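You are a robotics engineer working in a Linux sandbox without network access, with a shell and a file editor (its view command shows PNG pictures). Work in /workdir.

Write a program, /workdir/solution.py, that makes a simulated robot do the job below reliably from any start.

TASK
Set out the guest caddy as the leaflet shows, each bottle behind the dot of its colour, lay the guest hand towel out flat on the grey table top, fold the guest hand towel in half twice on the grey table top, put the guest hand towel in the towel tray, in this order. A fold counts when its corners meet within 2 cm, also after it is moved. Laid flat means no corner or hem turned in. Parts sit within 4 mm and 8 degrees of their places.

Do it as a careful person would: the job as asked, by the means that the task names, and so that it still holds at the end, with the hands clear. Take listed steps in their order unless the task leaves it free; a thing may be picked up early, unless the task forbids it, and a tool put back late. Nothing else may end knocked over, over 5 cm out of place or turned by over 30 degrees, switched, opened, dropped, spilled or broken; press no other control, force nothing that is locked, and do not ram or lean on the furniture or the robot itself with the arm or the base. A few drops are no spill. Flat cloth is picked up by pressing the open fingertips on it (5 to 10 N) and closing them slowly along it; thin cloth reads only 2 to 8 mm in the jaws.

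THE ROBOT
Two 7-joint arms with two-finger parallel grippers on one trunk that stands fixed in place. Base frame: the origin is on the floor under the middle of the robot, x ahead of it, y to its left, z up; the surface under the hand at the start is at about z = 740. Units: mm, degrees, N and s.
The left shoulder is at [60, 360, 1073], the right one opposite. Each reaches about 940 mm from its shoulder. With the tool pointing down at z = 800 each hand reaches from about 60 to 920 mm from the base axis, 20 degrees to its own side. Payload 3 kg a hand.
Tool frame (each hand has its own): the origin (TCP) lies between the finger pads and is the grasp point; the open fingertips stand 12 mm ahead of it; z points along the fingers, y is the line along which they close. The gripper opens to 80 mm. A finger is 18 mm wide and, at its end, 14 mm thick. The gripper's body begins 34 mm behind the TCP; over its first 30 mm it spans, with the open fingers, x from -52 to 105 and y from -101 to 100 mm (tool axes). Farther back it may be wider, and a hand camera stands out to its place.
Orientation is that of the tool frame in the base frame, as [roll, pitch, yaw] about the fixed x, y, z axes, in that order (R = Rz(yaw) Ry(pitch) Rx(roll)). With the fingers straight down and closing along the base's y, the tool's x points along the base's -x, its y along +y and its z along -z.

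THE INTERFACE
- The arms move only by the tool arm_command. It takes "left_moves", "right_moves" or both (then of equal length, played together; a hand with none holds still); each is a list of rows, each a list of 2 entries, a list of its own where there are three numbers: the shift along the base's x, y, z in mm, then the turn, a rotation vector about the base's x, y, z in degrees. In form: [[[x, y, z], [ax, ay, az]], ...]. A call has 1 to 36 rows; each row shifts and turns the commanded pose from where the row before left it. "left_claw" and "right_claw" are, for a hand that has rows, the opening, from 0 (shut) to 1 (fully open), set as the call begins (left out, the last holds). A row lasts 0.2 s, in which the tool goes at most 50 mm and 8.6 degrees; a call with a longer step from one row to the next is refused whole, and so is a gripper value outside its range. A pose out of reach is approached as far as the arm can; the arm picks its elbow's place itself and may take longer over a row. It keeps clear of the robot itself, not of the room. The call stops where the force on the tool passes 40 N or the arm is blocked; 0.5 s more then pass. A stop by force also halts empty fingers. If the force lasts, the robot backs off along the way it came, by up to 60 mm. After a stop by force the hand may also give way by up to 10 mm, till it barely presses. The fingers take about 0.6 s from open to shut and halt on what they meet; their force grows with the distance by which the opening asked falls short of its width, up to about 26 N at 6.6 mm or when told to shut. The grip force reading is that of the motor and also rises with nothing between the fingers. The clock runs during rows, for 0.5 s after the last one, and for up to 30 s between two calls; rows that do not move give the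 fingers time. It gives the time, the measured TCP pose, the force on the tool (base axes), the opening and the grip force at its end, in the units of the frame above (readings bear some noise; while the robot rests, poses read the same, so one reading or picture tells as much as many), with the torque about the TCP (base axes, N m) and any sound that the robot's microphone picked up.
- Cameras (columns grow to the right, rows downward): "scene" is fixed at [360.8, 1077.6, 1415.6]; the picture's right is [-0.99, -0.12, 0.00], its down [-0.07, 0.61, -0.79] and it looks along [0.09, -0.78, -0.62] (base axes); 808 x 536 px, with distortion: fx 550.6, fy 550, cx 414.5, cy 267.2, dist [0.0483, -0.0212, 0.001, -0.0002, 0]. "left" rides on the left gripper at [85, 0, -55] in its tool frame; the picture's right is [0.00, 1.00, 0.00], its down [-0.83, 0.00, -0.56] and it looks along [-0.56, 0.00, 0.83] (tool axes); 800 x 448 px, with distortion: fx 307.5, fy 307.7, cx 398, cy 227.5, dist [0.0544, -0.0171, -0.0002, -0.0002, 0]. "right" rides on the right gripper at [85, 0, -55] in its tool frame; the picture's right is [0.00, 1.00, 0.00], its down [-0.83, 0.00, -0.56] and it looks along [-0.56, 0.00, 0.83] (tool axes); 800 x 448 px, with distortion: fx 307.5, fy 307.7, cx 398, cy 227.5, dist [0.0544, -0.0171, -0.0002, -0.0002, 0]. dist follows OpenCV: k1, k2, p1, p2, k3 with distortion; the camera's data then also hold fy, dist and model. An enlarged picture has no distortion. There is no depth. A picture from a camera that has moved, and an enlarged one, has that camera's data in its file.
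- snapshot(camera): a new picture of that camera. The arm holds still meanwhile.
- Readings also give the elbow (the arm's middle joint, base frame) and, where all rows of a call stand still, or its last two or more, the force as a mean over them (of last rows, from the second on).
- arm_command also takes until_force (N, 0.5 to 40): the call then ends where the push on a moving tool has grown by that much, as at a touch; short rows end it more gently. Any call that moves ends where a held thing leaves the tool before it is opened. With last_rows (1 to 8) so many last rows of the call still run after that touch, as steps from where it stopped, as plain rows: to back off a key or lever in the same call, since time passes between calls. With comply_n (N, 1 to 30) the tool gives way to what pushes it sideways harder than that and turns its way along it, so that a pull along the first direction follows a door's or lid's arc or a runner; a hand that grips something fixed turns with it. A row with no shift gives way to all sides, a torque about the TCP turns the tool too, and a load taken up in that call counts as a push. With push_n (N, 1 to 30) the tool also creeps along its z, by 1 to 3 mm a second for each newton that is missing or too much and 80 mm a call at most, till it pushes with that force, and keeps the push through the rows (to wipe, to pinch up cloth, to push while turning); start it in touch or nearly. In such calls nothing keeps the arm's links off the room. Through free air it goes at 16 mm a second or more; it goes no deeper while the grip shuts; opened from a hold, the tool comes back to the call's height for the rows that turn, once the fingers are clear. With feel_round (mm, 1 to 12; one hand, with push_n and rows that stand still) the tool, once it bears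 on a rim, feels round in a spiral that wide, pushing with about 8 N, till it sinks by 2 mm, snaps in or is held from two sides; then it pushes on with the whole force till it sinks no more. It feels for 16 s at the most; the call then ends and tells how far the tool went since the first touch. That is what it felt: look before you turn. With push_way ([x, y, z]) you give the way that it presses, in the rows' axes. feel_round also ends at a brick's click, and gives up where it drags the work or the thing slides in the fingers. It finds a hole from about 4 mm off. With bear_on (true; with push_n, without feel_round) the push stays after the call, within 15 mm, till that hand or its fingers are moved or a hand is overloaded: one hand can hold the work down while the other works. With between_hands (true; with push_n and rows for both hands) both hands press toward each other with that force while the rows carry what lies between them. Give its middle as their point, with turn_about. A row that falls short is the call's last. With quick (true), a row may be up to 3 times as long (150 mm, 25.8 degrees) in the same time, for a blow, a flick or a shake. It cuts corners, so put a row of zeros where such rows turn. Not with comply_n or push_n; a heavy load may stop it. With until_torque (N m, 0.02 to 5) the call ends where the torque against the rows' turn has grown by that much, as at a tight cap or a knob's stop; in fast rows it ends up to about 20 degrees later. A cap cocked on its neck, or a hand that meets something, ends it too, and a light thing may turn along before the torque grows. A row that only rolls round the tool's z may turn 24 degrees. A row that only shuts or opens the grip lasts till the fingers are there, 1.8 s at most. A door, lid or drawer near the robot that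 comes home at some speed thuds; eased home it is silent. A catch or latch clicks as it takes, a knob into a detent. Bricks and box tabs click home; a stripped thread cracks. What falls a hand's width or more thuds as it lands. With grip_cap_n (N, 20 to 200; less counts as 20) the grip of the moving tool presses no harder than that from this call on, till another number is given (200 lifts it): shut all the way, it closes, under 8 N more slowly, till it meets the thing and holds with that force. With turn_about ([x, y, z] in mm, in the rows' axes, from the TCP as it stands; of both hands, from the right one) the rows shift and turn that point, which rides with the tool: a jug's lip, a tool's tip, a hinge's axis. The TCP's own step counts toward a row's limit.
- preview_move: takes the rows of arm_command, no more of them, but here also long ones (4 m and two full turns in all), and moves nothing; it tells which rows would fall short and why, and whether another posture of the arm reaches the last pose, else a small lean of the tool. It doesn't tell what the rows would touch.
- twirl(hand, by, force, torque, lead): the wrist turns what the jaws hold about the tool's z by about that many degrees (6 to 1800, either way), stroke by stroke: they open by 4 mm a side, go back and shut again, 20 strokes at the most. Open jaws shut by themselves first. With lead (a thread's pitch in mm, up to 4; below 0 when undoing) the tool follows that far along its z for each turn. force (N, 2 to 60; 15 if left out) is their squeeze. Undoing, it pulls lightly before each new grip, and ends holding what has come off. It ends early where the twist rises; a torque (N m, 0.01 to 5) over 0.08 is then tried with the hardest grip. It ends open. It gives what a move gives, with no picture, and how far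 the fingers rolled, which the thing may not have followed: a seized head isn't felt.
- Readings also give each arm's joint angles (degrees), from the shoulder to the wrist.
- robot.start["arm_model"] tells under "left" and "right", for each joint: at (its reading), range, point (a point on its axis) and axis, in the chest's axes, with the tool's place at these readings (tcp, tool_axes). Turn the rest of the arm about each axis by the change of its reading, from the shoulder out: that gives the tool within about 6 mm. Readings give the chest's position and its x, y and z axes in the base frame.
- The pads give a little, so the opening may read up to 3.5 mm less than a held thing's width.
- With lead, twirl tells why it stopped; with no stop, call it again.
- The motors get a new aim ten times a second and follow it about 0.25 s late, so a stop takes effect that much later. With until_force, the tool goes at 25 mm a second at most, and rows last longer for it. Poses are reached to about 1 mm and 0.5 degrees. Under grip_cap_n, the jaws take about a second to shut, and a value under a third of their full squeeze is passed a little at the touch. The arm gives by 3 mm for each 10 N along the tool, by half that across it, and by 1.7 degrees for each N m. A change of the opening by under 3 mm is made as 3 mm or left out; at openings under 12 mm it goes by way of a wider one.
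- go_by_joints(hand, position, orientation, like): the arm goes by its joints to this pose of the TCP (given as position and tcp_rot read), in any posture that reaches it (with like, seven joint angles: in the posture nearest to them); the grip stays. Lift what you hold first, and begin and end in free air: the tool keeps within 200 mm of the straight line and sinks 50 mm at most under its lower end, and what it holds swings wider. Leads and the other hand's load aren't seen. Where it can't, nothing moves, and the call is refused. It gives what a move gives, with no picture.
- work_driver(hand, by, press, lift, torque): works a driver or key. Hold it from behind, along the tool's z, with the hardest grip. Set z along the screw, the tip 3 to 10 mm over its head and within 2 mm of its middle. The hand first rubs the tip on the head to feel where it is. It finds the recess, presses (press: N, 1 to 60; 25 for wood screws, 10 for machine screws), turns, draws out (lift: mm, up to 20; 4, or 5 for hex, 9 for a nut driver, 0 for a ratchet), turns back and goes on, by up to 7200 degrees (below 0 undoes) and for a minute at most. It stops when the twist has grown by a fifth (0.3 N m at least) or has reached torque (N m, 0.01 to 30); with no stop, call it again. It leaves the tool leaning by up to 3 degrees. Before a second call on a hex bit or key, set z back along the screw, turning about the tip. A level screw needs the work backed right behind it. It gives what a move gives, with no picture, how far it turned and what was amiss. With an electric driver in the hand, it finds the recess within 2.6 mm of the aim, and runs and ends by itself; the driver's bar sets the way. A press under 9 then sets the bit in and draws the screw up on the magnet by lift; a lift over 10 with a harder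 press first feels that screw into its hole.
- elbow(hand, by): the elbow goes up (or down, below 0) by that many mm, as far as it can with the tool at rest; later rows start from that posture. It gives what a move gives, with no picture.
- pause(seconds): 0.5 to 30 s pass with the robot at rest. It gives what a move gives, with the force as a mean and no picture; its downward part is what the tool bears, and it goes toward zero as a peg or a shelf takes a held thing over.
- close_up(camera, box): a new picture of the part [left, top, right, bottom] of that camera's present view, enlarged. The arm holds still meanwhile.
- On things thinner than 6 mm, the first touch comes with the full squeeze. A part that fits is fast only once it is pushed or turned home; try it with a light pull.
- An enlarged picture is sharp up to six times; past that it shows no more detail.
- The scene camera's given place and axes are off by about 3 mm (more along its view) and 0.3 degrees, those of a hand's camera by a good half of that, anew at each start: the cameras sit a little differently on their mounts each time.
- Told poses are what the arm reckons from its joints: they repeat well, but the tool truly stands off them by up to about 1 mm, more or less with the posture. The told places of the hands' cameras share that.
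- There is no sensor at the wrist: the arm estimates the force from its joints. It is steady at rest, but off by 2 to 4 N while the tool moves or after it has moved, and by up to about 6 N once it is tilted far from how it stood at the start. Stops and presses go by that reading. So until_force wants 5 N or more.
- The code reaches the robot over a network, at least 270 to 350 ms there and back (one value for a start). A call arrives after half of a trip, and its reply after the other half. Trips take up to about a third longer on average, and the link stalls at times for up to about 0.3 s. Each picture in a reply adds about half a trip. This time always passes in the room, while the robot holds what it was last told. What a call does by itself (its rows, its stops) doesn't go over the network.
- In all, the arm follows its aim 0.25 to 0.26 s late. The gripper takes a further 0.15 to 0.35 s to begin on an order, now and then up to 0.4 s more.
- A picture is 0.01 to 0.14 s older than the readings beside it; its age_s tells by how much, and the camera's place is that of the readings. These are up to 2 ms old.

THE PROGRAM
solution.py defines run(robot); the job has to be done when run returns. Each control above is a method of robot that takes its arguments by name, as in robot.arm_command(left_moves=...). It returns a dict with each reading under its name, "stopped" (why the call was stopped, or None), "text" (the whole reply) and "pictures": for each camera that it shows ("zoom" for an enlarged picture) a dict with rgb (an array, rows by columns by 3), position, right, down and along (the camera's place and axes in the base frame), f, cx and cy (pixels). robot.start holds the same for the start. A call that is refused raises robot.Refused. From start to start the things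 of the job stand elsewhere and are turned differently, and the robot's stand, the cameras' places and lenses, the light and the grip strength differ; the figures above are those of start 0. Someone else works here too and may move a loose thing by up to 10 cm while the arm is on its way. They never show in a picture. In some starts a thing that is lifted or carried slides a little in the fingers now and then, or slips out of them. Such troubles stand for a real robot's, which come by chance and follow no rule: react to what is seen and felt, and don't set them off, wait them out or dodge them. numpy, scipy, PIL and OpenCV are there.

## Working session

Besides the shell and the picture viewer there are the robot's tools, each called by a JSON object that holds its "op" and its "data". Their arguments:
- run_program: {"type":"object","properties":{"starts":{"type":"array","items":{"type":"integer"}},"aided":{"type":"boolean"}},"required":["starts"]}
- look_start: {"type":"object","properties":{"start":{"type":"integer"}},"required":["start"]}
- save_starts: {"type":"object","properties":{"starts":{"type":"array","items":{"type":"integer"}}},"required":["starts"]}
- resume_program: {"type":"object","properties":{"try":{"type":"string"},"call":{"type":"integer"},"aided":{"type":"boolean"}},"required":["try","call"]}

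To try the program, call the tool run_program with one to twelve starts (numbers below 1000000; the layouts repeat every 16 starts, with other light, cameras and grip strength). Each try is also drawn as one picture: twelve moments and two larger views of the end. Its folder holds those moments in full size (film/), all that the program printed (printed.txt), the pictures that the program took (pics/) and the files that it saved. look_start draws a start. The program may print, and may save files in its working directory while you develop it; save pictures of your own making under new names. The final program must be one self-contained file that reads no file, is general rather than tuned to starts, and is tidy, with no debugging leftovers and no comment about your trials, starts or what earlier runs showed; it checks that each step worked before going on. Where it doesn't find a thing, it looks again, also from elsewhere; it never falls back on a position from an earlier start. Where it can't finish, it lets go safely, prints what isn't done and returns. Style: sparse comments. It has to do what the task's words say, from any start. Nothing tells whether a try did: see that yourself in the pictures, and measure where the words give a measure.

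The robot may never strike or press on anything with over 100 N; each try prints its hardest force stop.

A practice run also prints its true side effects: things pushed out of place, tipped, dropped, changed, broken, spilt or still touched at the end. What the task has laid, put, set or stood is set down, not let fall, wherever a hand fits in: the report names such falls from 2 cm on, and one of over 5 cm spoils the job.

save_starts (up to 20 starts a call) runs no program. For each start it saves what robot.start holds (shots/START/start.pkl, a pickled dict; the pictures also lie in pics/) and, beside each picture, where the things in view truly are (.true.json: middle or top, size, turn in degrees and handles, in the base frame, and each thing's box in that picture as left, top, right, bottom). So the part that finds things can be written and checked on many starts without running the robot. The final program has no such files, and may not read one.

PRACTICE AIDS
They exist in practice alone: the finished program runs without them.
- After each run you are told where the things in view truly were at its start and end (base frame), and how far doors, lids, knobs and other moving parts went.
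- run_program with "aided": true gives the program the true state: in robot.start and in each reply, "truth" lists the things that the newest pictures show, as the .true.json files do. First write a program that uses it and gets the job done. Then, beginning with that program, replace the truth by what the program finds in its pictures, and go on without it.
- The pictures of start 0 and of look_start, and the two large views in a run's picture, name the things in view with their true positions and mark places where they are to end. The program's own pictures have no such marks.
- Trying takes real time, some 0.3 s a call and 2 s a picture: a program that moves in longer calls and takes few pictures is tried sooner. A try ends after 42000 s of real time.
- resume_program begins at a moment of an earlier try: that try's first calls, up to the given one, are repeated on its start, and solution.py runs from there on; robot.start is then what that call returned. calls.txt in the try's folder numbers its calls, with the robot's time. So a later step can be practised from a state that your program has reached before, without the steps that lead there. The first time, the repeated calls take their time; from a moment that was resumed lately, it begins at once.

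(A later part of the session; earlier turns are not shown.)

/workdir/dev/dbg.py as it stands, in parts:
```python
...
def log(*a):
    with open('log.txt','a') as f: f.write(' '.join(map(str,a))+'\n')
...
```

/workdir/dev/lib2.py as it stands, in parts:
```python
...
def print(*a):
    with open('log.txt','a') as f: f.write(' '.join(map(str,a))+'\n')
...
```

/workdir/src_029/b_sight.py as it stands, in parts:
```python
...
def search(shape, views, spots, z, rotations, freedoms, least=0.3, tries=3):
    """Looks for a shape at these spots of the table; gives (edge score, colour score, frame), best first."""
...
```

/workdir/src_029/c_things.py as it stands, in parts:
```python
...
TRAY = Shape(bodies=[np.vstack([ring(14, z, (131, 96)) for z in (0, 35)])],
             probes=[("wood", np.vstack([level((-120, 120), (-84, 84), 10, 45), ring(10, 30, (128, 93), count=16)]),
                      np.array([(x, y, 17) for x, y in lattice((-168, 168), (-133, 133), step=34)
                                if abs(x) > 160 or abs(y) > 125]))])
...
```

{"op": "run_program", "data": {"starts": [112,113,114,115,116,118,119,121,122,123,124,126], "aided": true}}

```text
start 112: the program ran to its end; ended at 629 s after 264 calls; force stops 0; side effects: none; picture: runs/030_start112/film.png
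truly, at the start (base frame, mm): guest shampoo bottle middle [392.0, -57.0, 786.0], turned -105.0 degrees; guest conditioner bottle middle [401.0, -124.0, 786.0], turned -81.0 degrees; guest lotion bottle middle [530.0, 3.0, 786.0], turned 49.0 degrees; guest beaker middle [419.0, -332.0, 783.0], turned 76.0 degrees; guest soap dish middle [416.0, -207.0, 748.0], turned -90.0 degrees; guest soap middle [389.0, 14.0, 751.0], turned -128.0 degrees; guest toothbrush middle [327.0, -206.0, 761.0], turned -6.0 degrees; guest hand towel middle [465.0, 258.0, 761.0], its own corners [[486.0, 194.0, 743.0], [562.0, 259.0, 743.0], [553.0, 345.0, 743.0], [307.0, 329.0, 744.0]], 29% lying open; grey table top top [638.0, 200.0, 740.0], turned -90.0 degrees; towel tray top [496.0, 592.0, 746.0], turned -86.0 degrees; caddy leaflet middle [829.0, -127.0, 873.0], turned -99.0 degrees; guest caddy middle [592.0, -160.0, 757.0], turned -90.0 degrees; towel tray middle [496.0, 592.0, 757.0], turned -86.0 degrees
truly, at the end (base frame, mm): guest shampoo bottle middle [392.0, -57.0, 786.0], turned -105.0 degrees; guest conditioner bottle middle [401.0, -124.0, 786.0], turned -81.0 degrees; guest lotion bottle middle [530.0, 3.0, 786.0], turned 49.0 degrees; guest beaker middle [419.0, -332.0, 783.0], turned 76.0 degrees; guest soap dish middle [416.0, -207.0, 748.0], turned -90.0 degrees; guest soap middle [389.0, 14.0, 751.0], turned -128.0 degrees; guest toothbrush middle [327.0, -206.0, 761.0], turned -6.0 degrees; guest hand towel middle [563.0, 311.0, 754.0], its own corners [[717.0, 434.0, 743.0], [689.0, 312.0, 743.0], [468.0, 166.0, 751.0], [582.0, 199.0, 745.0]], 39% lying open; grey table top top [638.0, 200.0, 740.0], turned -90.0 degrees; towel tray top [496.0, 592.0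, 746.0], turned -86.0 degrees; toothbrush rest middle [330.0, -182.0, 749.0], turned -96.0 degrees; guest caddy middle [592.0, -160.0, 757.0], turned -90.0 degrees; towel tray middle [496.0, 592.0, 757.0], turned -86.0 degrees

start 113: the program ran to its end; ended at 653 s after 282 calls; force stops 0; side effects: none; picture: runs/030_start113/film.png
truly, at the start (base frame, mm): guest shampoo bottle middle [536.0, -304.0, 786.0], turned -77.0 degrees; guest conditioner bottle middle [527.0, -399.0, 786.0], turned -119.0 degrees; guest lotion bottle middle [710.0, -119.0, 786.0], turned 60.0 degrees; guest beaker middle [669.0, -528.0, 783.0], turned -93.0 degrees; guest soap dish middle [504.0, -160.0, 748.0], turned -106.0 degrees; guest soap middle [586.0, -470.0, 751.0], turned -98.0 degrees; guest toothbrush middle [471.0, -354.0, 761.0], turned 5.0 degrees; guest hand towel middle [665.0, 56.0, 762.0], its own corners [[708.0, -6.0, 743.0], [769.0, 61.0, 743.0], [714.0, 187.0, 743.0], [489.0, 79.0, 751.0]], 32% lying open; grey table top top [738.0, 0.0, 740.0], turned -90.0 degrees; towel tray top [702.0, 367.0, 746.0], turned -100.0 degrees; guest caddy middle [692.0, -360.0, 757.0], turned -90.0 degrees; toothbrush rest middle [470.0, -330.0, 749.0], turned -86.0 degrees; towel tray middle [702.0, 367.0, 757.0], turned -100.0 degrees; caddy leaflet middle [923.0, -383.0, 873.0], turned -86.0 degrees
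truly, at the end (base frame, mm): guest shampoo bottle middle [536.0, -304.0, 786.0], turned -77.0 degrees; guest conditioner bottle middle [527.0, -399.0, 786.0], turned -119.0 degrees; guest lotion bottle middle [710.0, -119.0, 786.0], turned 60.0 degrees; guest beaker middle [669.0, -528.0, 783.0], turned -93.0 degrees; guest soap dish middle [504.0, -160.0, 748.0], turned -106.0 degrees; guest soap middle [586.0, -470.0, 751.0], turned -98.0 degrees; guest toothbrush middle [471.0, -354.0, 761.0], turned 5.0 degrees; guest hand towel middle [523.0, 174.0, 753.0], its own corners [[608.0, 235.0, 768.0], [620.0, 231.0, 743.0], [619.0, 241.0, 748.0], [628.0, 253.0, 749.0]], 28% lying open; grey table top top [738.0, 0.0, 740.0], turned -90.0 degrees; towel tray top [702.0, 367.0, 746.0], turned -100.0 degrees; towel tray middle [702.0, 367.0, 757.0], turned -100.0 degrees

start 114: the program ran to its end; ended at 619 s after 269 calls; force stops 0; side effects: none; picture: runs/030_start114/film.png
truly, at the start (base frame, mm): guest shampoo bottle middle [456.0, -272.0, 786.0], turned -75.0 degrees; guest conditioner bottle middle [504.0, -356.0, 786.0], turned -73.0 degrees; guest lotion bottle middle [627.0, -190.0, 786.0], turned 150.0 degrees; guest beaker middle [405.0, -535.0, 783.0], turned -145.0 degrees; guest soap dish middle [499.0, -126.0, 748.0], turned 168.0 degrees; guest soap middle [523.0, -475.0, 751.0], turned 98.0 degrees; guest toothbrush middle [399.0, -397.0, 761.0], turned 2.0 degrees; guest hand towel middle [534.0, -11.0, 763.0], its own corners [[572.0, -74.0, 743.0], [634.0, 3.0, 743.0], [595.0, 107.0, 743.0], [361.0, 25.0, 748.0]], 31% lying open; grey table top top [688.0, 0.0, 740.0], turned -90.0 degrees; towel tray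 top [577.0, 376.0, 746.0], turned -85.0 degrees; towel tray middle [577.0, 376.0, 757.0], turned -85.0 degrees; toothbrush rest middle [400.0, -373.0, 749.0], turned -88.0 degrees; guest caddy middle [642.0, -360.0, 757.0], turned -90.0 degrees
truly, at the end (base frame, mm): guest shampoo bottle middle [456.0, -272.0, 786.0], turned -75.0 degrees; guest conditioner bottle middle [504.0, -356.0, 786.0], turned -73.0 degrees; guest lotion bottle middle [627.0, -190.0, 786.0], turned 150.0 degrees; guest beaker middle [405.0, -535.0, 783.0], turned -145.0 degrees; guest soap dish middle [499.0, -126.0, 748.0], turned 168.0 degrees; guest soap middle [523.0, -475.0, 751.0], turned 98.0 degrees; guest toothbrush middle [399.0, -397.0, 761.0], turned 2.0 degrees; guest hand towel middle [403.0, 107.0, 752.0], its own corners [[498.0, -57.0, 743.0], [380.0, -118.0, 743.0], [496.0, 254.0, 777.0], [330.0, 237.0, 743.0]], 49% lying open; grey table top top [688.0, 0.0, 740.0], turned -90.0 degrees; towel tray top [577.0, 376.0, 746.0], turned -85.0 degrees; towel tray middle [577.0, 376.0, 757.0], turned -85.0 degrees; toothbrush rest middle [400.0, -373.0, 749.0], turned -88.0 degrees; guest caddy middle [642.0, -360.0, 757.0], turned -90.0 degrees

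start 115: the program ran to its end; ended at 639 s after 254 calls; force stops 0; side effects: none; picture: runs/030_start115/film.png
truly, at the start (base frame, mm): guest shampoo bottle middle [403.0, -168.0, 786.0], turned -92.0 degrees; guest conditioner bottle middle [491.0, -310.0, 786.0], turned -75.0 degrees; guest lotion bottle middle [489.0, -104.0, 786.0], turned 80.0 degrees; guest beaker middle [482.0, -374.0, 783.0], turned 179.0 degrees; guest soap dish middle [374.0, -439.0, 748.0], turned 0.0 degrees; guest soap middle [457.0, -239.0, 751.0], turned -39.0 degrees; guest toothbrush middle [331.0, -274.0, 761.0], turned -35.0 degrees; guest hand towel middle [467.0, 102.0, 761.0], its own corners [[466.0, 32.0, 743.0], [560.0, 66.0, 743.0], [583.0, 159.0, 743.0], [339.0, 221.0, 748.0]], 30% lying open; grey table top top [638.0, 100.0, 740.0], turned -90.0 degrees; towel tray top [488.0, 505.0, 746.0], turned -81.0 degrees; caddy leaflet middle [802.0, -173.0, 873.0], turned -92.0 degrees; guest caddy middle [592.0, -260.0, 757.0], turned -90.0 degrees; towel tray middle [488.0, 505.0, 757.0], turned -81.0 degrees; toothbrush rest middle [345.0, -255.0, 749.0], turned -125.0 degrees
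truly, at the end (base frame, mm): guest shampoo bottle middle [403.0, -168.0, 786.0], turned -92.0 degrees; guest conditioner bottle middle [491.0, -310.0, 786.0], turned -75.0 degrees; guest lotion bottle middle [489.0, -104.0, 786.0], turned 80.0 degrees; guest beaker middle [482.0, -374.0, 783.0], turned 179.0 degrees; guest soap dish middle [374.0, -439.0, 748.0], turned 0.0 degrees; guest soap middle [457.0, -239.0, 751.0], turned -39.0 degrees; guest toothbrush middle [331.0, -274.0, 761.0], turned -35.0 degrees; guest hand towel middle [495.0, 311.0, 756.0], its own corners [[635.0, 170.0, 743.0], [400.0, 100.0, 745.0], [599.0, 399.0, 744.0], [577.0, 424.0, 750.0]], 51% lying open; grey table top top [638.0, 100.0, 740.0], turned -90.0 degrees; towel tray top [488.0, 505.0, 746.0], turned -81.0 degrees; towel tray middle [488.0, 505.0, 757.0], turned -81.0 degrees; toothbrush rest middle [345.0, -255.0, 749.0], turned -125.0 degrees; guest caddy middle [592.0, -260.0, 757.0], turned -90.0 degrees

start 116: the program ran to its end; ended at 619 s after 292 calls; force stops 0; side effects: none; picture: runs/030_start116/film.png
truly, at the start (base frame, mm): guest shampoo bottle middle [550.0, -338.0, 786.0], turned 27.0 degrees; guest conditioner bottle middle [585.0, -401.0, 786.0], turned -96.0 degrees; guest lotion bottle middle [581.0, -191.0, 786.0], turned -83.0 degrees; guest beaker middle [630.0, -569.0, 783.0], turned -133.0 degrees; guest soap dish middle [673.0, -110.0, 748.0], turned -72.0 degrees; guest soap middle [519.0, -411.0, 751.0], turned -126.0 degrees; guest toothbrush middle [468.0, -244.0, 761.0], turned 3.0 degrees; guest hand towel middle [595.0, -6.0, 767.0], its own corners [[601.0, -80.0, 743.0], [709.0, -117.0, 758.0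], [673.0, -50.0, 778.0], [507.0, 121.0, 765.0]], 23% lying open; grey table top top [738.0, 0.0, 740.0], turned -90.0 degrees; towel tray top [681.0, 419.0, 746.0], turned -72.0 degrees; toothbrush rest middle [468.0, -220.0, 749.0], turned -87.0 degrees; guest caddy middle [692.0, -360.0, 757.0], turned -90.0 degrees; towel tray middle [681.0, 419.0, 757.0], turned -72.0 degrees; caddy leaflet middle [926.0, -359.0, 873.0], turned -92.0 degrees
truly, at the end (base frame, mm): guest shampoo bottle middle [550.0, -338.0, 786.0], turned 27.0 degrees; guest conditioner bottle middle [585.0, -401.0, 786.0], turned -96.0 degrees; guest lotion bottle middle [581.0, -191.0, 786.0], turned -83.0 degrees; guest beaker middle [630.0, -569.0, 783.0], turned -133.0 degrees; guest soap dish middle [673.0, -110.0, 748.0], turned -72.0 degrees; guest soap middle [519.0, -411.0, 751.0], turned -126.0 degrees; guest toothbrush middle [467.0, -244.0, 761.0], turned 3.0 degrees; guest hand towel middle [524.0, 144.0, 748.0], its own corners [[578.0, -94.0, 744.0], [529.0, -19.0, 749.0], [459.0, 383.0, 768.0], [683.0, 301.0, 763.0]], 70% lying open; grey table top top [738.0, 0.0, 740.0], turned -90.0 degrees; towel tray top [681.0, 419.0, 746.0], turned -72.0 degrees; toothbrush rest middle [468.0, -220.0, 749.0], turned -87.0 degrees; towel tray middle [681.0, 419.0, 757.0], turned -72.0 degrees; guest caddy middle [692.0, -360.0, 757.0], turned -90.0 degrees

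start 118: the program ran to its end; ended at 640 s after 261 calls; force stops 0; side effects: none; picture: runs/030_start118/film.png
truly, at the start (base frame, mm): guest shampoo bottle middle [527.0, -348.0, 786.0], turned -116.0 degrees; guest conditioner bottle middle [572.0, -422.0, 786.0], turned -62.0 degrees; guest lotion bottle middle [544.0, -259.0, 786.0], turned -116.0 degrees; guest beaker middle [485.0, -512.0, 783.0], turned -132.0 degrees; guest soap dish middle [505.0, -194.0, 748.0], turned -174.0 degrees; guest soap middle [613.0, -581.0, 751.0], turned -149.0 degrees; guest toothbrush middle [459.0, -369.0, 761.0], turned 8.0 degrees; guest hand towel middle [559.0, 25.0, 762.0], its own corners [[569.0, -44.0, 743.0], [658.0, 7.0, 743.0], [660.0, 98.0, 743.0], [413.0, 118.0, 752.0]], 30% lying open; grey table top top [738.0, 0.0, 740.0], turned -90.0 degrees; towel tray top [644.0, 351.0, 746.0], turned -68.0 degrees; toothbrush rest middle [457.0, -345.0, 749.0], turned -82.0 degrees; guest caddy middle [692.0, -360.0, 757.0], turned -90.0 degrees; towel tray middle [644.0, 351.0, 757.0], turned -68.0 degrees; caddy leaflet middle [907.0, -366.0, 873.0], turned -98.0 degrees
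truly, at the end (base frame, mm): guest shampoo bottle middle [527.0, -348.0, 786.0], turned -116.0 degrees; guest conditioner bottle middle [572.0, -422.0, 786.0], turned -62.0 degrees; guest lotion bottle middle [544.0, -259.0, 786.0], turned -116.0 degrees; guest beaker middle [485.0, -512.0, 783.0], turned -132.0 degrees; guest soap dish middle [505.0, -194.0, 748.0], turned -174.0 degrees; guest soap middle [613.0, -581.0, 751.0], turned -149.0 degrees; guest toothbrush middle [459.0, -369.0, 761.0], turned 8.0 degrees; guest hand towel middle [507.0, 27.0, 754.0], its own corners [[528.0, -114.0, 743.0], [529.0, 182.0, 743.0], [449.0, 166.0, 755.0], [466.0, -123.0, 754.0]], 28% lying open; grey table top top [738.0, 0.0, 740.0], turned -90.0 degrees; toothbrush rest middle [457.0, -345.0, 749.0], turned -82.0 degrees; towel tray middle [644.0, 351.0, 757.0], turned -68.0 degrees; guest caddy middle [692.0, -360.0, 757.0], turned -90.0 degrees

start 119: the program ran to its end; ended at 634 s after 263 calls; force stops 0; side effects: none; picture: runs/030_start119/film.png
truly, at the start (base frame, mm): guest shampoo bottle middle [517.0, -238.0, 786.0], turned -74.0 degrees; guest conditioner bottle middle [457.0, -206.0, 786.0], turned -107.0 degrees; guest lotion bottle middle [632.0, -84.0, 786.0], turned -81.0 degrees; guest beaker middle [518.0, -423.0, 783.0], turned -135.0 degrees; guest soap dish middle [443.0, -84.0, 748.0], turned -19.0 degrees; guest soap middle [459.0, -317.0, 751.0], turned -97.0 degrees; guest toothbrush middle [390.0, -254.0, 761.0], turned 3.0 degrees; guest hand towel middle [560.0, 168.0, 761.0], its own corners [[583.0, 101.0, 743.0], [658.0, 165.0, 743.0], [643.0, 267.0, 743.0], [400.0, 240.0, 750.0]], 31% lying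 open; grey table top top [688.0, 100.0, 740.0], turned -90.0 degrees; towel tray top [634.0, 421.0, 746.0], turned -79.0 degrees; guest caddy middle [642.0, -260.0, 757.0], turned -90.0 degrees; towel tray middle [634.0, 421.0, 757.0], turned -79.0 degrees; caddy leaflet middle [878.0, -207.0, 873.0], turned -90.0 degrees; toothbrush rest middle [390.0, -230.0, 749.0], turned -87.0 degrees
truly, at the end (base frame, mm): guest shampoo bottle middle [517.0, -238.0, 786.0], turned -74.0 degrees; guest conditioner bottle middle [457.0, -206.0, 786.0], turned -107.0 degrees; guest lotion bottle middle [632.0, -84.0, 786.0], turned -81.0 degrees; guest beaker middle [518.0, -423.0, 783.0], turned -135.0 degrees; guest soap dish middle [443.0, -84.0, 748.0], turned -19.0 degrees; guest soap middle [459.0, -317.0, 751.0], turned -97.0 degrees; guest toothbrush middle [390.0, -254.0, 761.0], turned 3.0 degrees; guest hand towel middle [571.0, 172.0, 753.0], its own corners [[642.0, 96.0, 758.0], [383.0, 23.0, 765.0], [700.0, 131.0, 743.0], [655.0, 308.0, 789.0]], 43% lying open; grey table top top [688.0, 100.0, 740.0], turned -90.0 degrees; towel tray top [634.0, 421.0, 746.0], turned -79.0 degrees; toothbrush rest middle [390.0, -230.0, 749.0], turned -87.0 degrees; guest caddy middle [642.0, -260.0, 757.0], turned -90.0 degrees

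start 121: the program ran to its end; ended at 620 s after 255 calls; force stops 0; side effects: none; picture: runs/030_start121/film.png
truly, at the start (base frame, mm): guest shampoo bottle middle [537.0, -326.0, 786.0], turned -88.0 degrees; guest conditioner bottle middle [518.0, -406.0, 786.0], turned -104.0 degrees; guest lotion bottle middle [649.0, -196.0, 786.0], turned -76.0 degrees; guest beaker middle [404.0, -519.0, 783.0], turned -141.0 degrees; guest soap dish middle [461.0, -320.0, 748.0], turned -79.0 degrees; guest soap middle [451.0, -432.0, 751.0], turned -84.0 degrees; guest toothbrush middle [380.0, -381.0, 761.0], turned -10.0 degrees; guest hand towel middle [541.0, -5.0, 762.0], its own corners [[577.0, -67.0, 743.0], [646.0, 13.0, 743.0], [619.0, 90.0, 743.0], [368.0, 38.0, 750.0]], 31% lying open; grey table top top [688.0, 0.0, 740.0], turned -90.0 degrees; towel tray top [629.0, 373.0, 746.0], turned -69.0 degrees; toothbrush rest middle [385.0, -357.0, 749.0], turned -100.0 degrees; guest caddy middle [642.0, -360.0, 757.0], turned -90.0 degrees
truly, at the end (base frame, mm): guest shampoo bottle middle [537.0, -326.0, 786.0], turned -88.0 degrees; guest conditioner bottle middle [518.0, -406.0, 786.0], turned -104.0 degrees; guest lotion bottle middle [649.0, -196.0, 786.0], turned -76.0 degrees; guest beaker middle [404.0, -519.0, 783.0], turned -141.0 degrees; guest soap dish middle [461.0, -320.0, 748.0], turned -79.0 degrees; guest soap middle [451.0, -432.0, 751.0], turned -84.0 degrees; guest toothbrush middle [380.0, -381.0, 761.0], turned -10.0 degrees; guest hand towel middle [461.0, 44.0, 748.0], its own corners [[577.0, 195.0, 746.0], [593.0, -96.0, 750.0], [439.0, -110.0, 763.0], [433.0, 183.0, 771.0]], 51% lying open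; grey table top top [688.0, 0.0, 740.0], turned -90.0 degrees; towel tray top [629.0, 373.0, 746.0], turned -69.0 degrees; toothbrush rest middle [385.0, -357.0, 749.0], turned -100.0 degrees; towel tray middle [629.0, 373.0, 757.0], turned -69.0 degrees; guest caddy middle [642.0, -360.0, 757.0], turned -90.0 degrees

start 122: the program ran to its end; ended at 657 s after 275 calls; force stops 0; side effects: none; picture: runs/030_start122/film.png
truly, at the start (base frame, mm): guest shampoo bottle middle [524.0, -312.0, 786.0], turned -56.0 degrees; guest conditioner bottle middle [574.0, -410.0, 786.0], turned -112.0 degrees; guest lotion bottle middle [462.0, -221.0, 786.0], turned 67.0 degrees; guest beaker middle [473.0, -513.0, 783.0], turned -128.0 degrees; guest soap dish middle [558.0, -151.0, 748.0], turned 177.0 degrees; guest soap middle [648.0, -562.0, 751.0], turned -40.0 degrees; guest toothbrush middle [443.0, -365.0, 761.0], turned -14.0 degrees; guest hand towel middle [576.0, -14.0, 762.0], its own corners [[592.0, -81.0, 743.0], [677.0, -26.0, 743.0], [666.0, 76.0, 743.0], [423.0, 66.0, 747.0]], 29% lying open; grey table top top [738.0, 0.0, 740.0], turned -90.0 degrees; towel tray top [710.0, 374.0, 746.0], turned -68.0 degrees; toothbrush rest middle [450.0, -343.0, 749.0], turned -104.0 degrees; guest caddy middle [692.0, -360.0, 757.0], turned -90.0 degrees; towel tray middle [710.0, 374.0, 757.0], turned -68.0 degrees
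truly, at the end (base frame, mm): guest shampoo bottle middle [524.0, -312.0, 786.0], turned -56.0 degrees; guest conditioner bottle middle [574.0, -410.0, 786.0], turned -112.0 degrees; guest lotion bottle middle [462.0, -221.0, 786.0], turned 67.0 degrees; guest beaker middle [473.0, -513.0, 783.0], turned -128.0 degrees; guest soap dish middle [558.0, -151.0, 748.0], turned 177.0 degrees; guest soap middle [648.0, -562.0, 751.0], turned -40.0 degrees; guest toothbrush middle [443.0, -365.0, 761.0], turned -14.0 degrees; guest hand towel middle [538.0, 49.0, 752.0], its own corners [[470.0, 197.0, 760.0], [485.0, -90.0, 779.0], [654.0, -112.0, 743.0], [710.0, 162.0, 781.0]], 57% lying open; grey table top top [738.0, 0.0, 740.0], turned -90.0 degrees; towel tray top [681.0, 266.0, 746.0], turned -68.0 degrees; towel tray middle [681.0, 266.0, 757.0], turned -68.0 degrees; toothbrush rest middle [450.0, -343.0, 749.0], turned -104.0 degrees; guest caddy middle [692.0, -360.0, 757.0], turned -90.0 degrees

start 123: the program ran to its end; ended at 644 s after 242 calls; force stops 0; side effects: none; picture: runs/030_start123/film.png
truly, at the start (base frame, mm): guest shampoo bottle middle [463.0, -386.0, 786.0], turned -68.0 degrees; guest conditioner bottle middle [537.0, -498.0, 786.0], turned 90.0 degrees; guest lotion bottle middle [633.0, -244.0, 786.0], turned -102.0 degrees; guest beaker middle [435.0, -598.0, 783.0], turned -54.0 degrees; guest soap dish middle [478.0, -240.0, 748.0], turned -113.0 degrees; guest soap middle [613.0, -631.0, 751.0], turned 162.0 degrees; guest toothbrush middle [398.0, -417.0, 761.0], turned -5.0 degrees; guest hand towel middle [600.0, -21.0, 762.0], its own corners [[631.0, -81.0, 743.0], [697.0, -11.0, 743.0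], [682.0, 72.0, 743.0], [441.0, 40.0, 752.0]], 29% lying open; grey table top top [688.0, -50.0, 740.0], turned -90.0 degrees; towel tray top [575.0, 300.0, 746.0], turned -113.0 degrees; toothbrush rest middle [401.0, -393.0, 749.0], turned -95.0 degrees; towel tray middle [575.0, 300.0, 757.0], turned -113.0 degrees; guest caddy middle [642.0, -410.0, 757.0], turned -90.0 degrees
truly, at the end (base frame, mm): guest shampoo bottle middle [463.0, -386.0, 786.0], turned -68.0 degrees; guest conditioner bottle middle [537.0, -498.0, 786.0], turned 90.0 degrees; guest lotion bottle middle [633.0, -244.0, 786.0], turned -102.0 degrees; guest beaker middle [435.0, -598.0, 783.0], turned -54.0 degrees; guest soap dish middle [478.0, -240.0, 748.0], turned -113.0 degrees; guest soap middle [613.0, -631.0, 751.0], turned 162.0 degrees; guest toothbrush middle [398.0, -417.0, 761.0], turned -5.0 degrees; guest hand towel middle [480.0, -24.0, 746.0], its own corners [[580.0, 128.0, 750.0], [580.0, -165.0, 745.0], [567.0, -180.0, 743.0], [583.0, 116.0, 743.0]], 52% lying open; grey table top top [688.0, -50.0, 740.0], turned -90.0 degrees; towel tray top [575.0, 300.0, 746.0], turned -113.0 degrees; towel tray middle [575.0, 300.0, 757.0], turned -113.0 degrees; guest caddy middle [642.0, -410.0, 757.0], turned -90.0 degrees; toothbrush rest middle [401.0, -393.0, 749.0], turned -95.0 degrees; caddy leaflet middle [871.0, -447.0, 873.0], turned -94.0 degrees

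start 124: the program ran to its end; ended at 633 s after 245 calls; force stops 0; side effects: none; picture: runs/030_start124/film.png
truly, at the start (base frame, mm): guest shampoo bottle middle [420.0, -263.0, 786.0], turned 42.0 degrees; guest conditioner bottle middle [478.0, -254.0, 786.0], turned -104.0 degrees; guest lotion bottle middle [578.0, -95.0, 786.0], turned -59.0 degrees; guest beaker middle [452.0, -367.0, 783.0], turned 167.0 degrees; guest soap dish middle [427.0, -493.0, 748.0], turned 138.0 degrees; guest soap middle [363.0, -28.0, 751.0], turned 154.0 degrees; guest toothbrush middle [329.0, -253.0, 761.0], turned -23.0 degrees; guest hand towel middle [524.0, 149.0, 762.0], its own corners [[556.0, 87.0, 743.0], [619.0, 161.0, 743.0], [591.0, 258.0, 743.0], [350.0, 191.0, 750.0]], 31% lying open; grey table top top [638.0, 100.0, 740.0], turned -90.0 degrees; towel tray top [583.0, 475.0, 746.0], turned -76.0 degrees; toothbrush rest middle [339.0, -232.0, 749.0], turned -113.0 degrees; guest caddy middle [592.0, -260.0, 757.0], turned -90.0 degrees; caddy leaflet middle [795.0, -218.0, 873.0], turned -83.0 degrees; towel tray middle [583.0, 475.0, 757.0], turned -76.0 degrees
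truly, at the end (base frame, mm): guest shampoo bottle middle [420.0, -263.0, 786.0], turned 42.0 degrees; guest conditioner bottle middle [478.0, -254.0, 786.0], turned -104.0 degrees; guest lotion bottle middle [578.0, -95.0, 786.0], turned -59.0 degrees; guest beaker middle [452.0, -367.0, 783.0], turned 167.0 degrees; guest soap dish middle [427.0, -493.0, 748.0], turned 138.0 degrees; guest soap middle [363.0, -28.0, 751.0], turned 154.0 degrees; guest toothbrush middle [329.0, -253.0, 761.0], turned -23.0 degrees; guest hand towel middle [544.0, 221.0, 750.0], its own corners [[669.0, 10.0, 744.0], [390.0, 32.0, 753.0], [424.0, 434.0, 762.0], [689.0, 387.0, 764.0]], 83% lying open; grey table top top [638.0, 100.0, 740.0], turned -90.0 degrees; towel tray top [588.0, 478.0, 746.0], turned -75.0 degrees; towel tray middle [588.0, 478.0, 757.0], turned -75.0 degrees; toothbrush rest middle [339.0, -232.0, 749.0], turned -113.0 degrees; guest caddy middle [592.0, -260.0, 757.0], turned -90.0 degrees

start 126: the program ran to its end; ended at 627 s after 237 calls; force stops 0; side effects: none; picture: runs/030_start126/film.png
truly, at the start (base frame, mm): guest shampoo bottle middle [348.0, -100.0, 786.0], turned -17.0 degrees; guest conditioner bottle middle [383.0, -300.0, 786.0], turned -146.0 degrees; guest lotion bottle middle [438.0, -33.0, 786.0], turned 175.0 degrees; guest beaker middle [305.0, -399.0, 783.0], turned -75.0 degrees; guest soap dish middle [352.0, -14.0, 748.0], turned -147.0 degrees; guest soap middle [342.0, -167.0, 751.0], turned 94.0 degrees; guest toothbrush middle [287.0, -214.0, 761.0], turned 0.0 degrees; guest hand towel middle [445.0, 213.0, 761.0], its own corners [[448.0, 145.0, 743.0], [541.0, 188.0, 743.0],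 [555.0, 268.0, 743.0], [309.0, 320.0, 748.0]], 30% lying open; grey table top top [588.0, 150.0, 740.0], turned -90.0 degrees; towel tray top [449.0, 557.0, 746.0], turned -61.0 degrees; guest caddy middle [542.0, -210.0, 757.0], turned -90.0 degrees; caddy leaflet middle [765.0, -162.0, 873.0], turned -89.0 degrees; toothbrush rest middle [288.0, -190.0, 749.0], turned -90.0 degrees; towel tray middle [449.0, 557.0, 757.0], turned -61.0 degrees
truly, at the end (base frame, mm): guest shampoo bottle middle [348.0, -100.0, 786.0], turned -17.0 degrees; guest conditioner bottle middle [383.0, -300.0, 786.0], turned -146.0 degrees; guest lotion bottle middle [438.0, -33.0, 786.0], turned 175.0 degrees; guest beaker middle [305.0, -399.0, 783.0], turned -75.0 degrees; guest soap dish middle [352.0, -14.0, 748.0], turned -147.0 degrees; guest soap middle [342.0, -167.0, 751.0], turned 94.0 degrees; guest toothbrush middle [287.0, -214.0, 761.0], turned 0.0 degrees; guest hand towel middle [422.0, 281.0, 761.0], its own corners [[438.0, 90.0, 765.0], [449.0, 114.0, 743.0], [492.0, 414.0, 743.0], [489.0, 377.0, 743.0]], 26% lying open; grey table top top [588.0, 150.0, 740.0], turned -90.0 degrees; towel tray top [449.0, 557.0, 746.0], turned -61.0 degrees; towel tray middle [449.0, 557.0, 757.0], turned -61.0 degrees; toothbrush rest middle [288.0, -190.0, 749.0], turned -90.0 degrees; guest caddy middle [542.0, -210.0, 757.0], turned -90.0 degrees
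```

```bash
cd /workdir; cat > dev/lays.py <<'E'
import glob,re,sys
for r in sys.argv[1:]:
    for f in sorted(glob.glob(f'/workdir/runs/{r}_start*/log.txt')):
        out=[];last=None;pin=None;kind=''
        for l in open(f):
            if 'pinch ->' in l:
                m=re.search(r'pinch -> (\w+)\s+L(\d)/(\d) d(\d+) gap\[(.*?)\]',l)
                if m: pin=m
                if m and m[1]=='False': out.append('miss'+m[2]+m[3])
                elif m and m[2]+m[3] in('21','41'): out.append(('P' if m[2]=='2' else 'c')+m[5].replace(' ',''))
            if 'lay s' in l: kind='S' if 'sure' in l else 's'
            for k,t in(('drag ->','drag'),('shake_out','shake'),('put_down','PUT'),('DONE','DONE'),('CRASH','CRASH'),('its limit','FORCE')):
                if k in l: out.append(t)
            m=re.search(r'(ERR1|ERR2|TRAY) (\w+)',l)
            if m: out.append({'ERR1':'F1','ERR2':'F2','TRAY':'TR'}[m[1]]+('+' if m[2] in('1','True') else '-'))
            if 'draw_taut' in l: last=l.split('->')[-1].strip()[:3]
            m=re.search(r' look a([\d.]+)',l)
            if m and last: out.append(f"[{kind}{pin[5].replace(' ','') if pin[2]=='1' else ''} {last}>{m[1][1:] if m[1]<'1' else '1.0'}]"); last=None
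        print(f.split('start')[1][:-8],' '.join(out))
E
python dev/lays.py 030; for f in runs/030_start*/log.txt; do grep -H "ERR1\|INSP\|ERR2\|TRAY" $f | sed 's/runs.030_start//; s/.log.txt:[0-9]*//; s/\.0\b//g; s/, /,/g; s/\],\[/|/g; s/redone.*//; s/\[\[/[/; s/\]\]/]/' | grep -v "ERR2\|TRAY" | cut -c1-110; done
```

```text
112 drag [S4.7,4.7 129>.99] F1+ c3.2 F2+ c3.2 TR+ DONE c3.2 shake [s4.8,12.7 117>.51] P5.9,8.6 P6.0,9.6 miss11 P12.7,5.2 shake
113 [S4.6,5.0 122>.99] F1- P4.6,3.3 [S 128>.98] F1- P4.6,3.3 [S 128>.98] F1- P4.6,3.6 [S 129>.97] F1- P4.6,4.6 [S 127>.99] F1+
114 [S5.1,4.8 123>.88] [S3.3,4.8 129>.91] [S3.6,4.8 128>1.0] F1+ c6.6 c8.4 F2+ c9.0 c9.0 TR- c4.8 shake [s6.0,3.3 123>.37]
115 [S4.7,4.7 128>1.0] F1+ c3.1 F2+ TR+ DONE c5.3 shake [s3.4,6.2 173>.71] [s4.3,4.3 179>.94] [s3.1,3.7 120>.33] [s5.9,6.2 133>.41] [s5.0,5.3 188>.48]
116 drag [s4.6,5.8 112>.34] miss11 miss11 miss11 PUT drag drag PUT drag [s7.5,4.5 139>.27]
118 [S4.5,4.2 124>1.0] F1+ F2+ TR+ DONE c5.2 shake [S4.5,3.5 188>.61] [S4.2,4.5 116>.97] F1- P8.4,4.2 P11.2,4.5 [s7.0,5.2 140>.28]
119 [S4.8,4.2 127>.99] F1- P14.1,6.0 P4.8,6.6 miss11 miss21 shake [s2.7,4.5 115>.56] [S4.5,4.8 133>1.0] F1+ F2+ TR+ DONE c4.8 shake
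121 [S4.6,4.6 126>.99] F1+ c3.2 F2+ TR+ DONE c4.4 shake [s4.8,3.5 185>.79] [S3.9,3.9 128>1.0] F1- P4.6,6.4 P4.6,12.7
122 [S4.8,4.8 123>.98] F1+ c5.1 F2+ c12.6 c12.2 TR- drag c3.1 shake drag drag [s10.2,4.1 124>.26] [s10.2,3.1 165>.81]
123 shake [s4.8,4.8 146>.41] drag [s5.0,5.9 186>.53] [s3.4,3.6 128>.60] drag [s7.3,7.6 140>.37] [S5.0,4.8 128>1.0] F1- P13.7,6.7 P8.4,6.4 [S3.4,4.5 144>1.0] F1+
124 [S4.6,5.0 124>1.0] F1+ F2+ TR+ DONE c3.8 shake [s3.2,6.1 188>.75] [S4.6,4.5 189>.88] [s4.0,3.4 127>.37] [s6.9,5.1 138>.30] miss11
126 drag miss11 [s3.9,7.2 110>.34] drag [S4.8,2.4 188>.75] [s4.8,3.6 188>.83] [s4.5,3.3 127>.38] miss11 miss11 drag [s5.7,4.8 156>.54] drag drag [s4.2,4.5 110>.35]
112 157 ERR1 1 [1,10,8] [14,18,16]
112 227.7 INSP table [11,22] [0,11,9|9,17,14|2,-7,37] 25 [205,158,209,146] tug 1.1
112 256.6 INSP table [5,19] [-1,11,9|8,17,14|7,-1,28] 19 [204,158,212,146] tug 1.1
112 303.5 INSP tray [4,19] [-2,7,15|15,6,16|14,-14,25] 26 [211,153,210,151] tug 0.7
112 332.8 INSP tray [3,11] [-1,7,15|15,6,17|13,-4,26] 17 [207,153,209,152] tug 0.7
112 342.5 INSP tray [3,11] [-1,7,15|15,6,17|13,-4,26] 17 [214,160,218,156] tug 0.7
113 115.8 ERR1 0 [2,12,8] [10,20,20]
113 231.2 ERR1 0 [-1,14,7] [16,19,16]
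113 338.7 ERR1 0 [-1,14,8] [22,19,15]
113 454.7 ERR1 0 [-2,14,9] [-2,16,18]
113 557.2 ERR1 1 [-1,10,12] [8,16,14]
114 227.4 ERR1 1 [0,9,4] [-5,15,19]
114 301.9 INSP table [2,20] [-1,10,8|-1,16,13|0,-1,28] 17 [207,161,208,147] tug 0.7
114 328.6 INSP table [2,21] [-1,10,8|-1,15,13|4,-4,20] 20 [206,160,207,149] tug 0.7
114 354.5 INSP table [2,19] [-2,9,7|-3,6,13|3,-10,32] 20 [207,153,212,148] tug 0.7
114 403.1 INSP tray [2,22] [2,7,14|2,14,21|2,-8,26] 22 [207,160,209,151] tug 1.1
114 431.6 INSP tray [6,19] [3,8,14|0,-11,19|0,-12,48] 20 [209,152,214,152] tug 1.1
114 461 INSP tray [3,63] [2,8,15|4,-26,22|-2,-18,65] 34 [209,142,217,154] tug 1.1
114 468.3 INSP tray [3,63] [2,8,15|4,-26,22|-2,-18,65] 34 [215,150,216,160] tug 1.1
115 126.5 ERR1 1 [-2,10,8] [8,9,5]
115 199.7 INSP table [12,20] [-3,8,8|0,22,13|-11,4,30] 22 [209,159,203,149] tug 0.7
115 226.2 INSP table [6,14] [-2,8,8|1,21,13|-1,9,28] 21 [210,155,206,149] tug 0.7
115 276 INSP tray [2,16] [5,4,14|10,15,20|8,0,27] 18 [213,158,207,151] tug 0.7
115 284.4 INSP tray [2,16] [5,4,14|10,15,20|8,0,27] 18 [217,164,214,155] tug 0.7
118 132.3 ERR1 1 [-4,8,10] [7,11,13]
118 198.6 INSP table [3,19] [-4,9,8|1,23,11|-4,8,28] 23 [211,159,204,147] tug 1.1
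118 249.6 INSP tray [1,18] [3,10,15|8,18,20|4,3,27] 20 [208,158,209,150] tug 0.7
118 262.9 INSP tray [1,19] [3,10,15|8,18,20|4,3,27] 20 [221,164,216,156] tug 0.7
118 468.5 ERR1 0 [-8,14,13] [16,21,3]
119 125.2 ERR1 0 [-51,17,27] [-48,23,12]
119 472.7 ERR1 1 [-9,6,6] [-4,15,0]
119 541.9 INSP table [2,17] [-10,6,9|0,13,22|6,-1,18] 17 [210,156,212,153] tug 0.7
119 590.1 INSP tray [2,11] [3,1,14|14,4,17|19,-7,22] 20 [214,151,201,152] tug 0.7
119 601 INSP tray [1,11] [3,1,14|14,4,17|19,-7,22] 20 [218,158,205,157] tug 0.7
121 117.4 ERR1 1 [2,12,7] [7,16,17]
121 192.7 INSP table [13,22] [2,11,8|8,26,15|-2,5,30] 27 [209,163,208,148] tug 1.1
121 222.2 INSP table [5,17] [3,11,8|8,25,14|8,8,30] 26 [209,159,213,149] tug 1.1
121 270.5 INSP tray [3,17] [-4,9,13|10,18,15|9,0,26] 20 [209,158,206,151] tug 1.1
121 282.8 INSP tray [4,17] [-4,9,13|10,18,15|9,0,26] 20 [220,163,215,157] tug 1.1
121 494.7 ERR1 0 [-3,9,12] [34,30,-7]
122 116.4 ERR1 1 [2,14,5] [4,17,14]
122 183.8 INSP table [9,19] [2,13,7|7,14,24|2,-1,28] 16 [205,159,210,148] tug 0.7
122 211.4 INSP table [2,17] [2,11,7|6,12,14|8,-2,21] 14 [206,156,213,148] tug 0.7
122 262.7 INSP tray [4,21] [-3,10,13|13,7,19|11,-13,25] 27 [213,154,212,151] tug 0.7
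122 295.8 INSP tray [3,22] [-3,-3,15|11,0,18|10,-21,48] 23 [213,148,223,153] tug 0.7
122 329 INSP tray [9,24] [-3,-40,14|12,-13,26|6,-27,64] 40 [212,133,232,154] tug 0.7
122 367.2 INSP tray [26,-14] [-31,-13,15|-57,15,11|-42,8,38] 59 [211,129,189,134] tug 0.7
123 476 ERR1 0 [-2,15,7] [11,21,3]
123 643 ERR1 1 [-3,12,7] [13,15,2]
124 134.7 ERR1 1 [-2,13,6] [6,21,15]
124 212.6 INSP table [6,16] [-2,13,9|3,21,13|-3,6,34] 21 [207,160,206,146] tug 1.1
124 261.6 INSP tray [2,17] [-5,12,13|-2,18,18|-2,1,29] 18 [207,161,208,153] tug 1.1
124 274.3 INSP tray [2,18] [-5,12,13|-2,18,18|-2,1,29] 18 [214,168,214,159] tug 1.1
```

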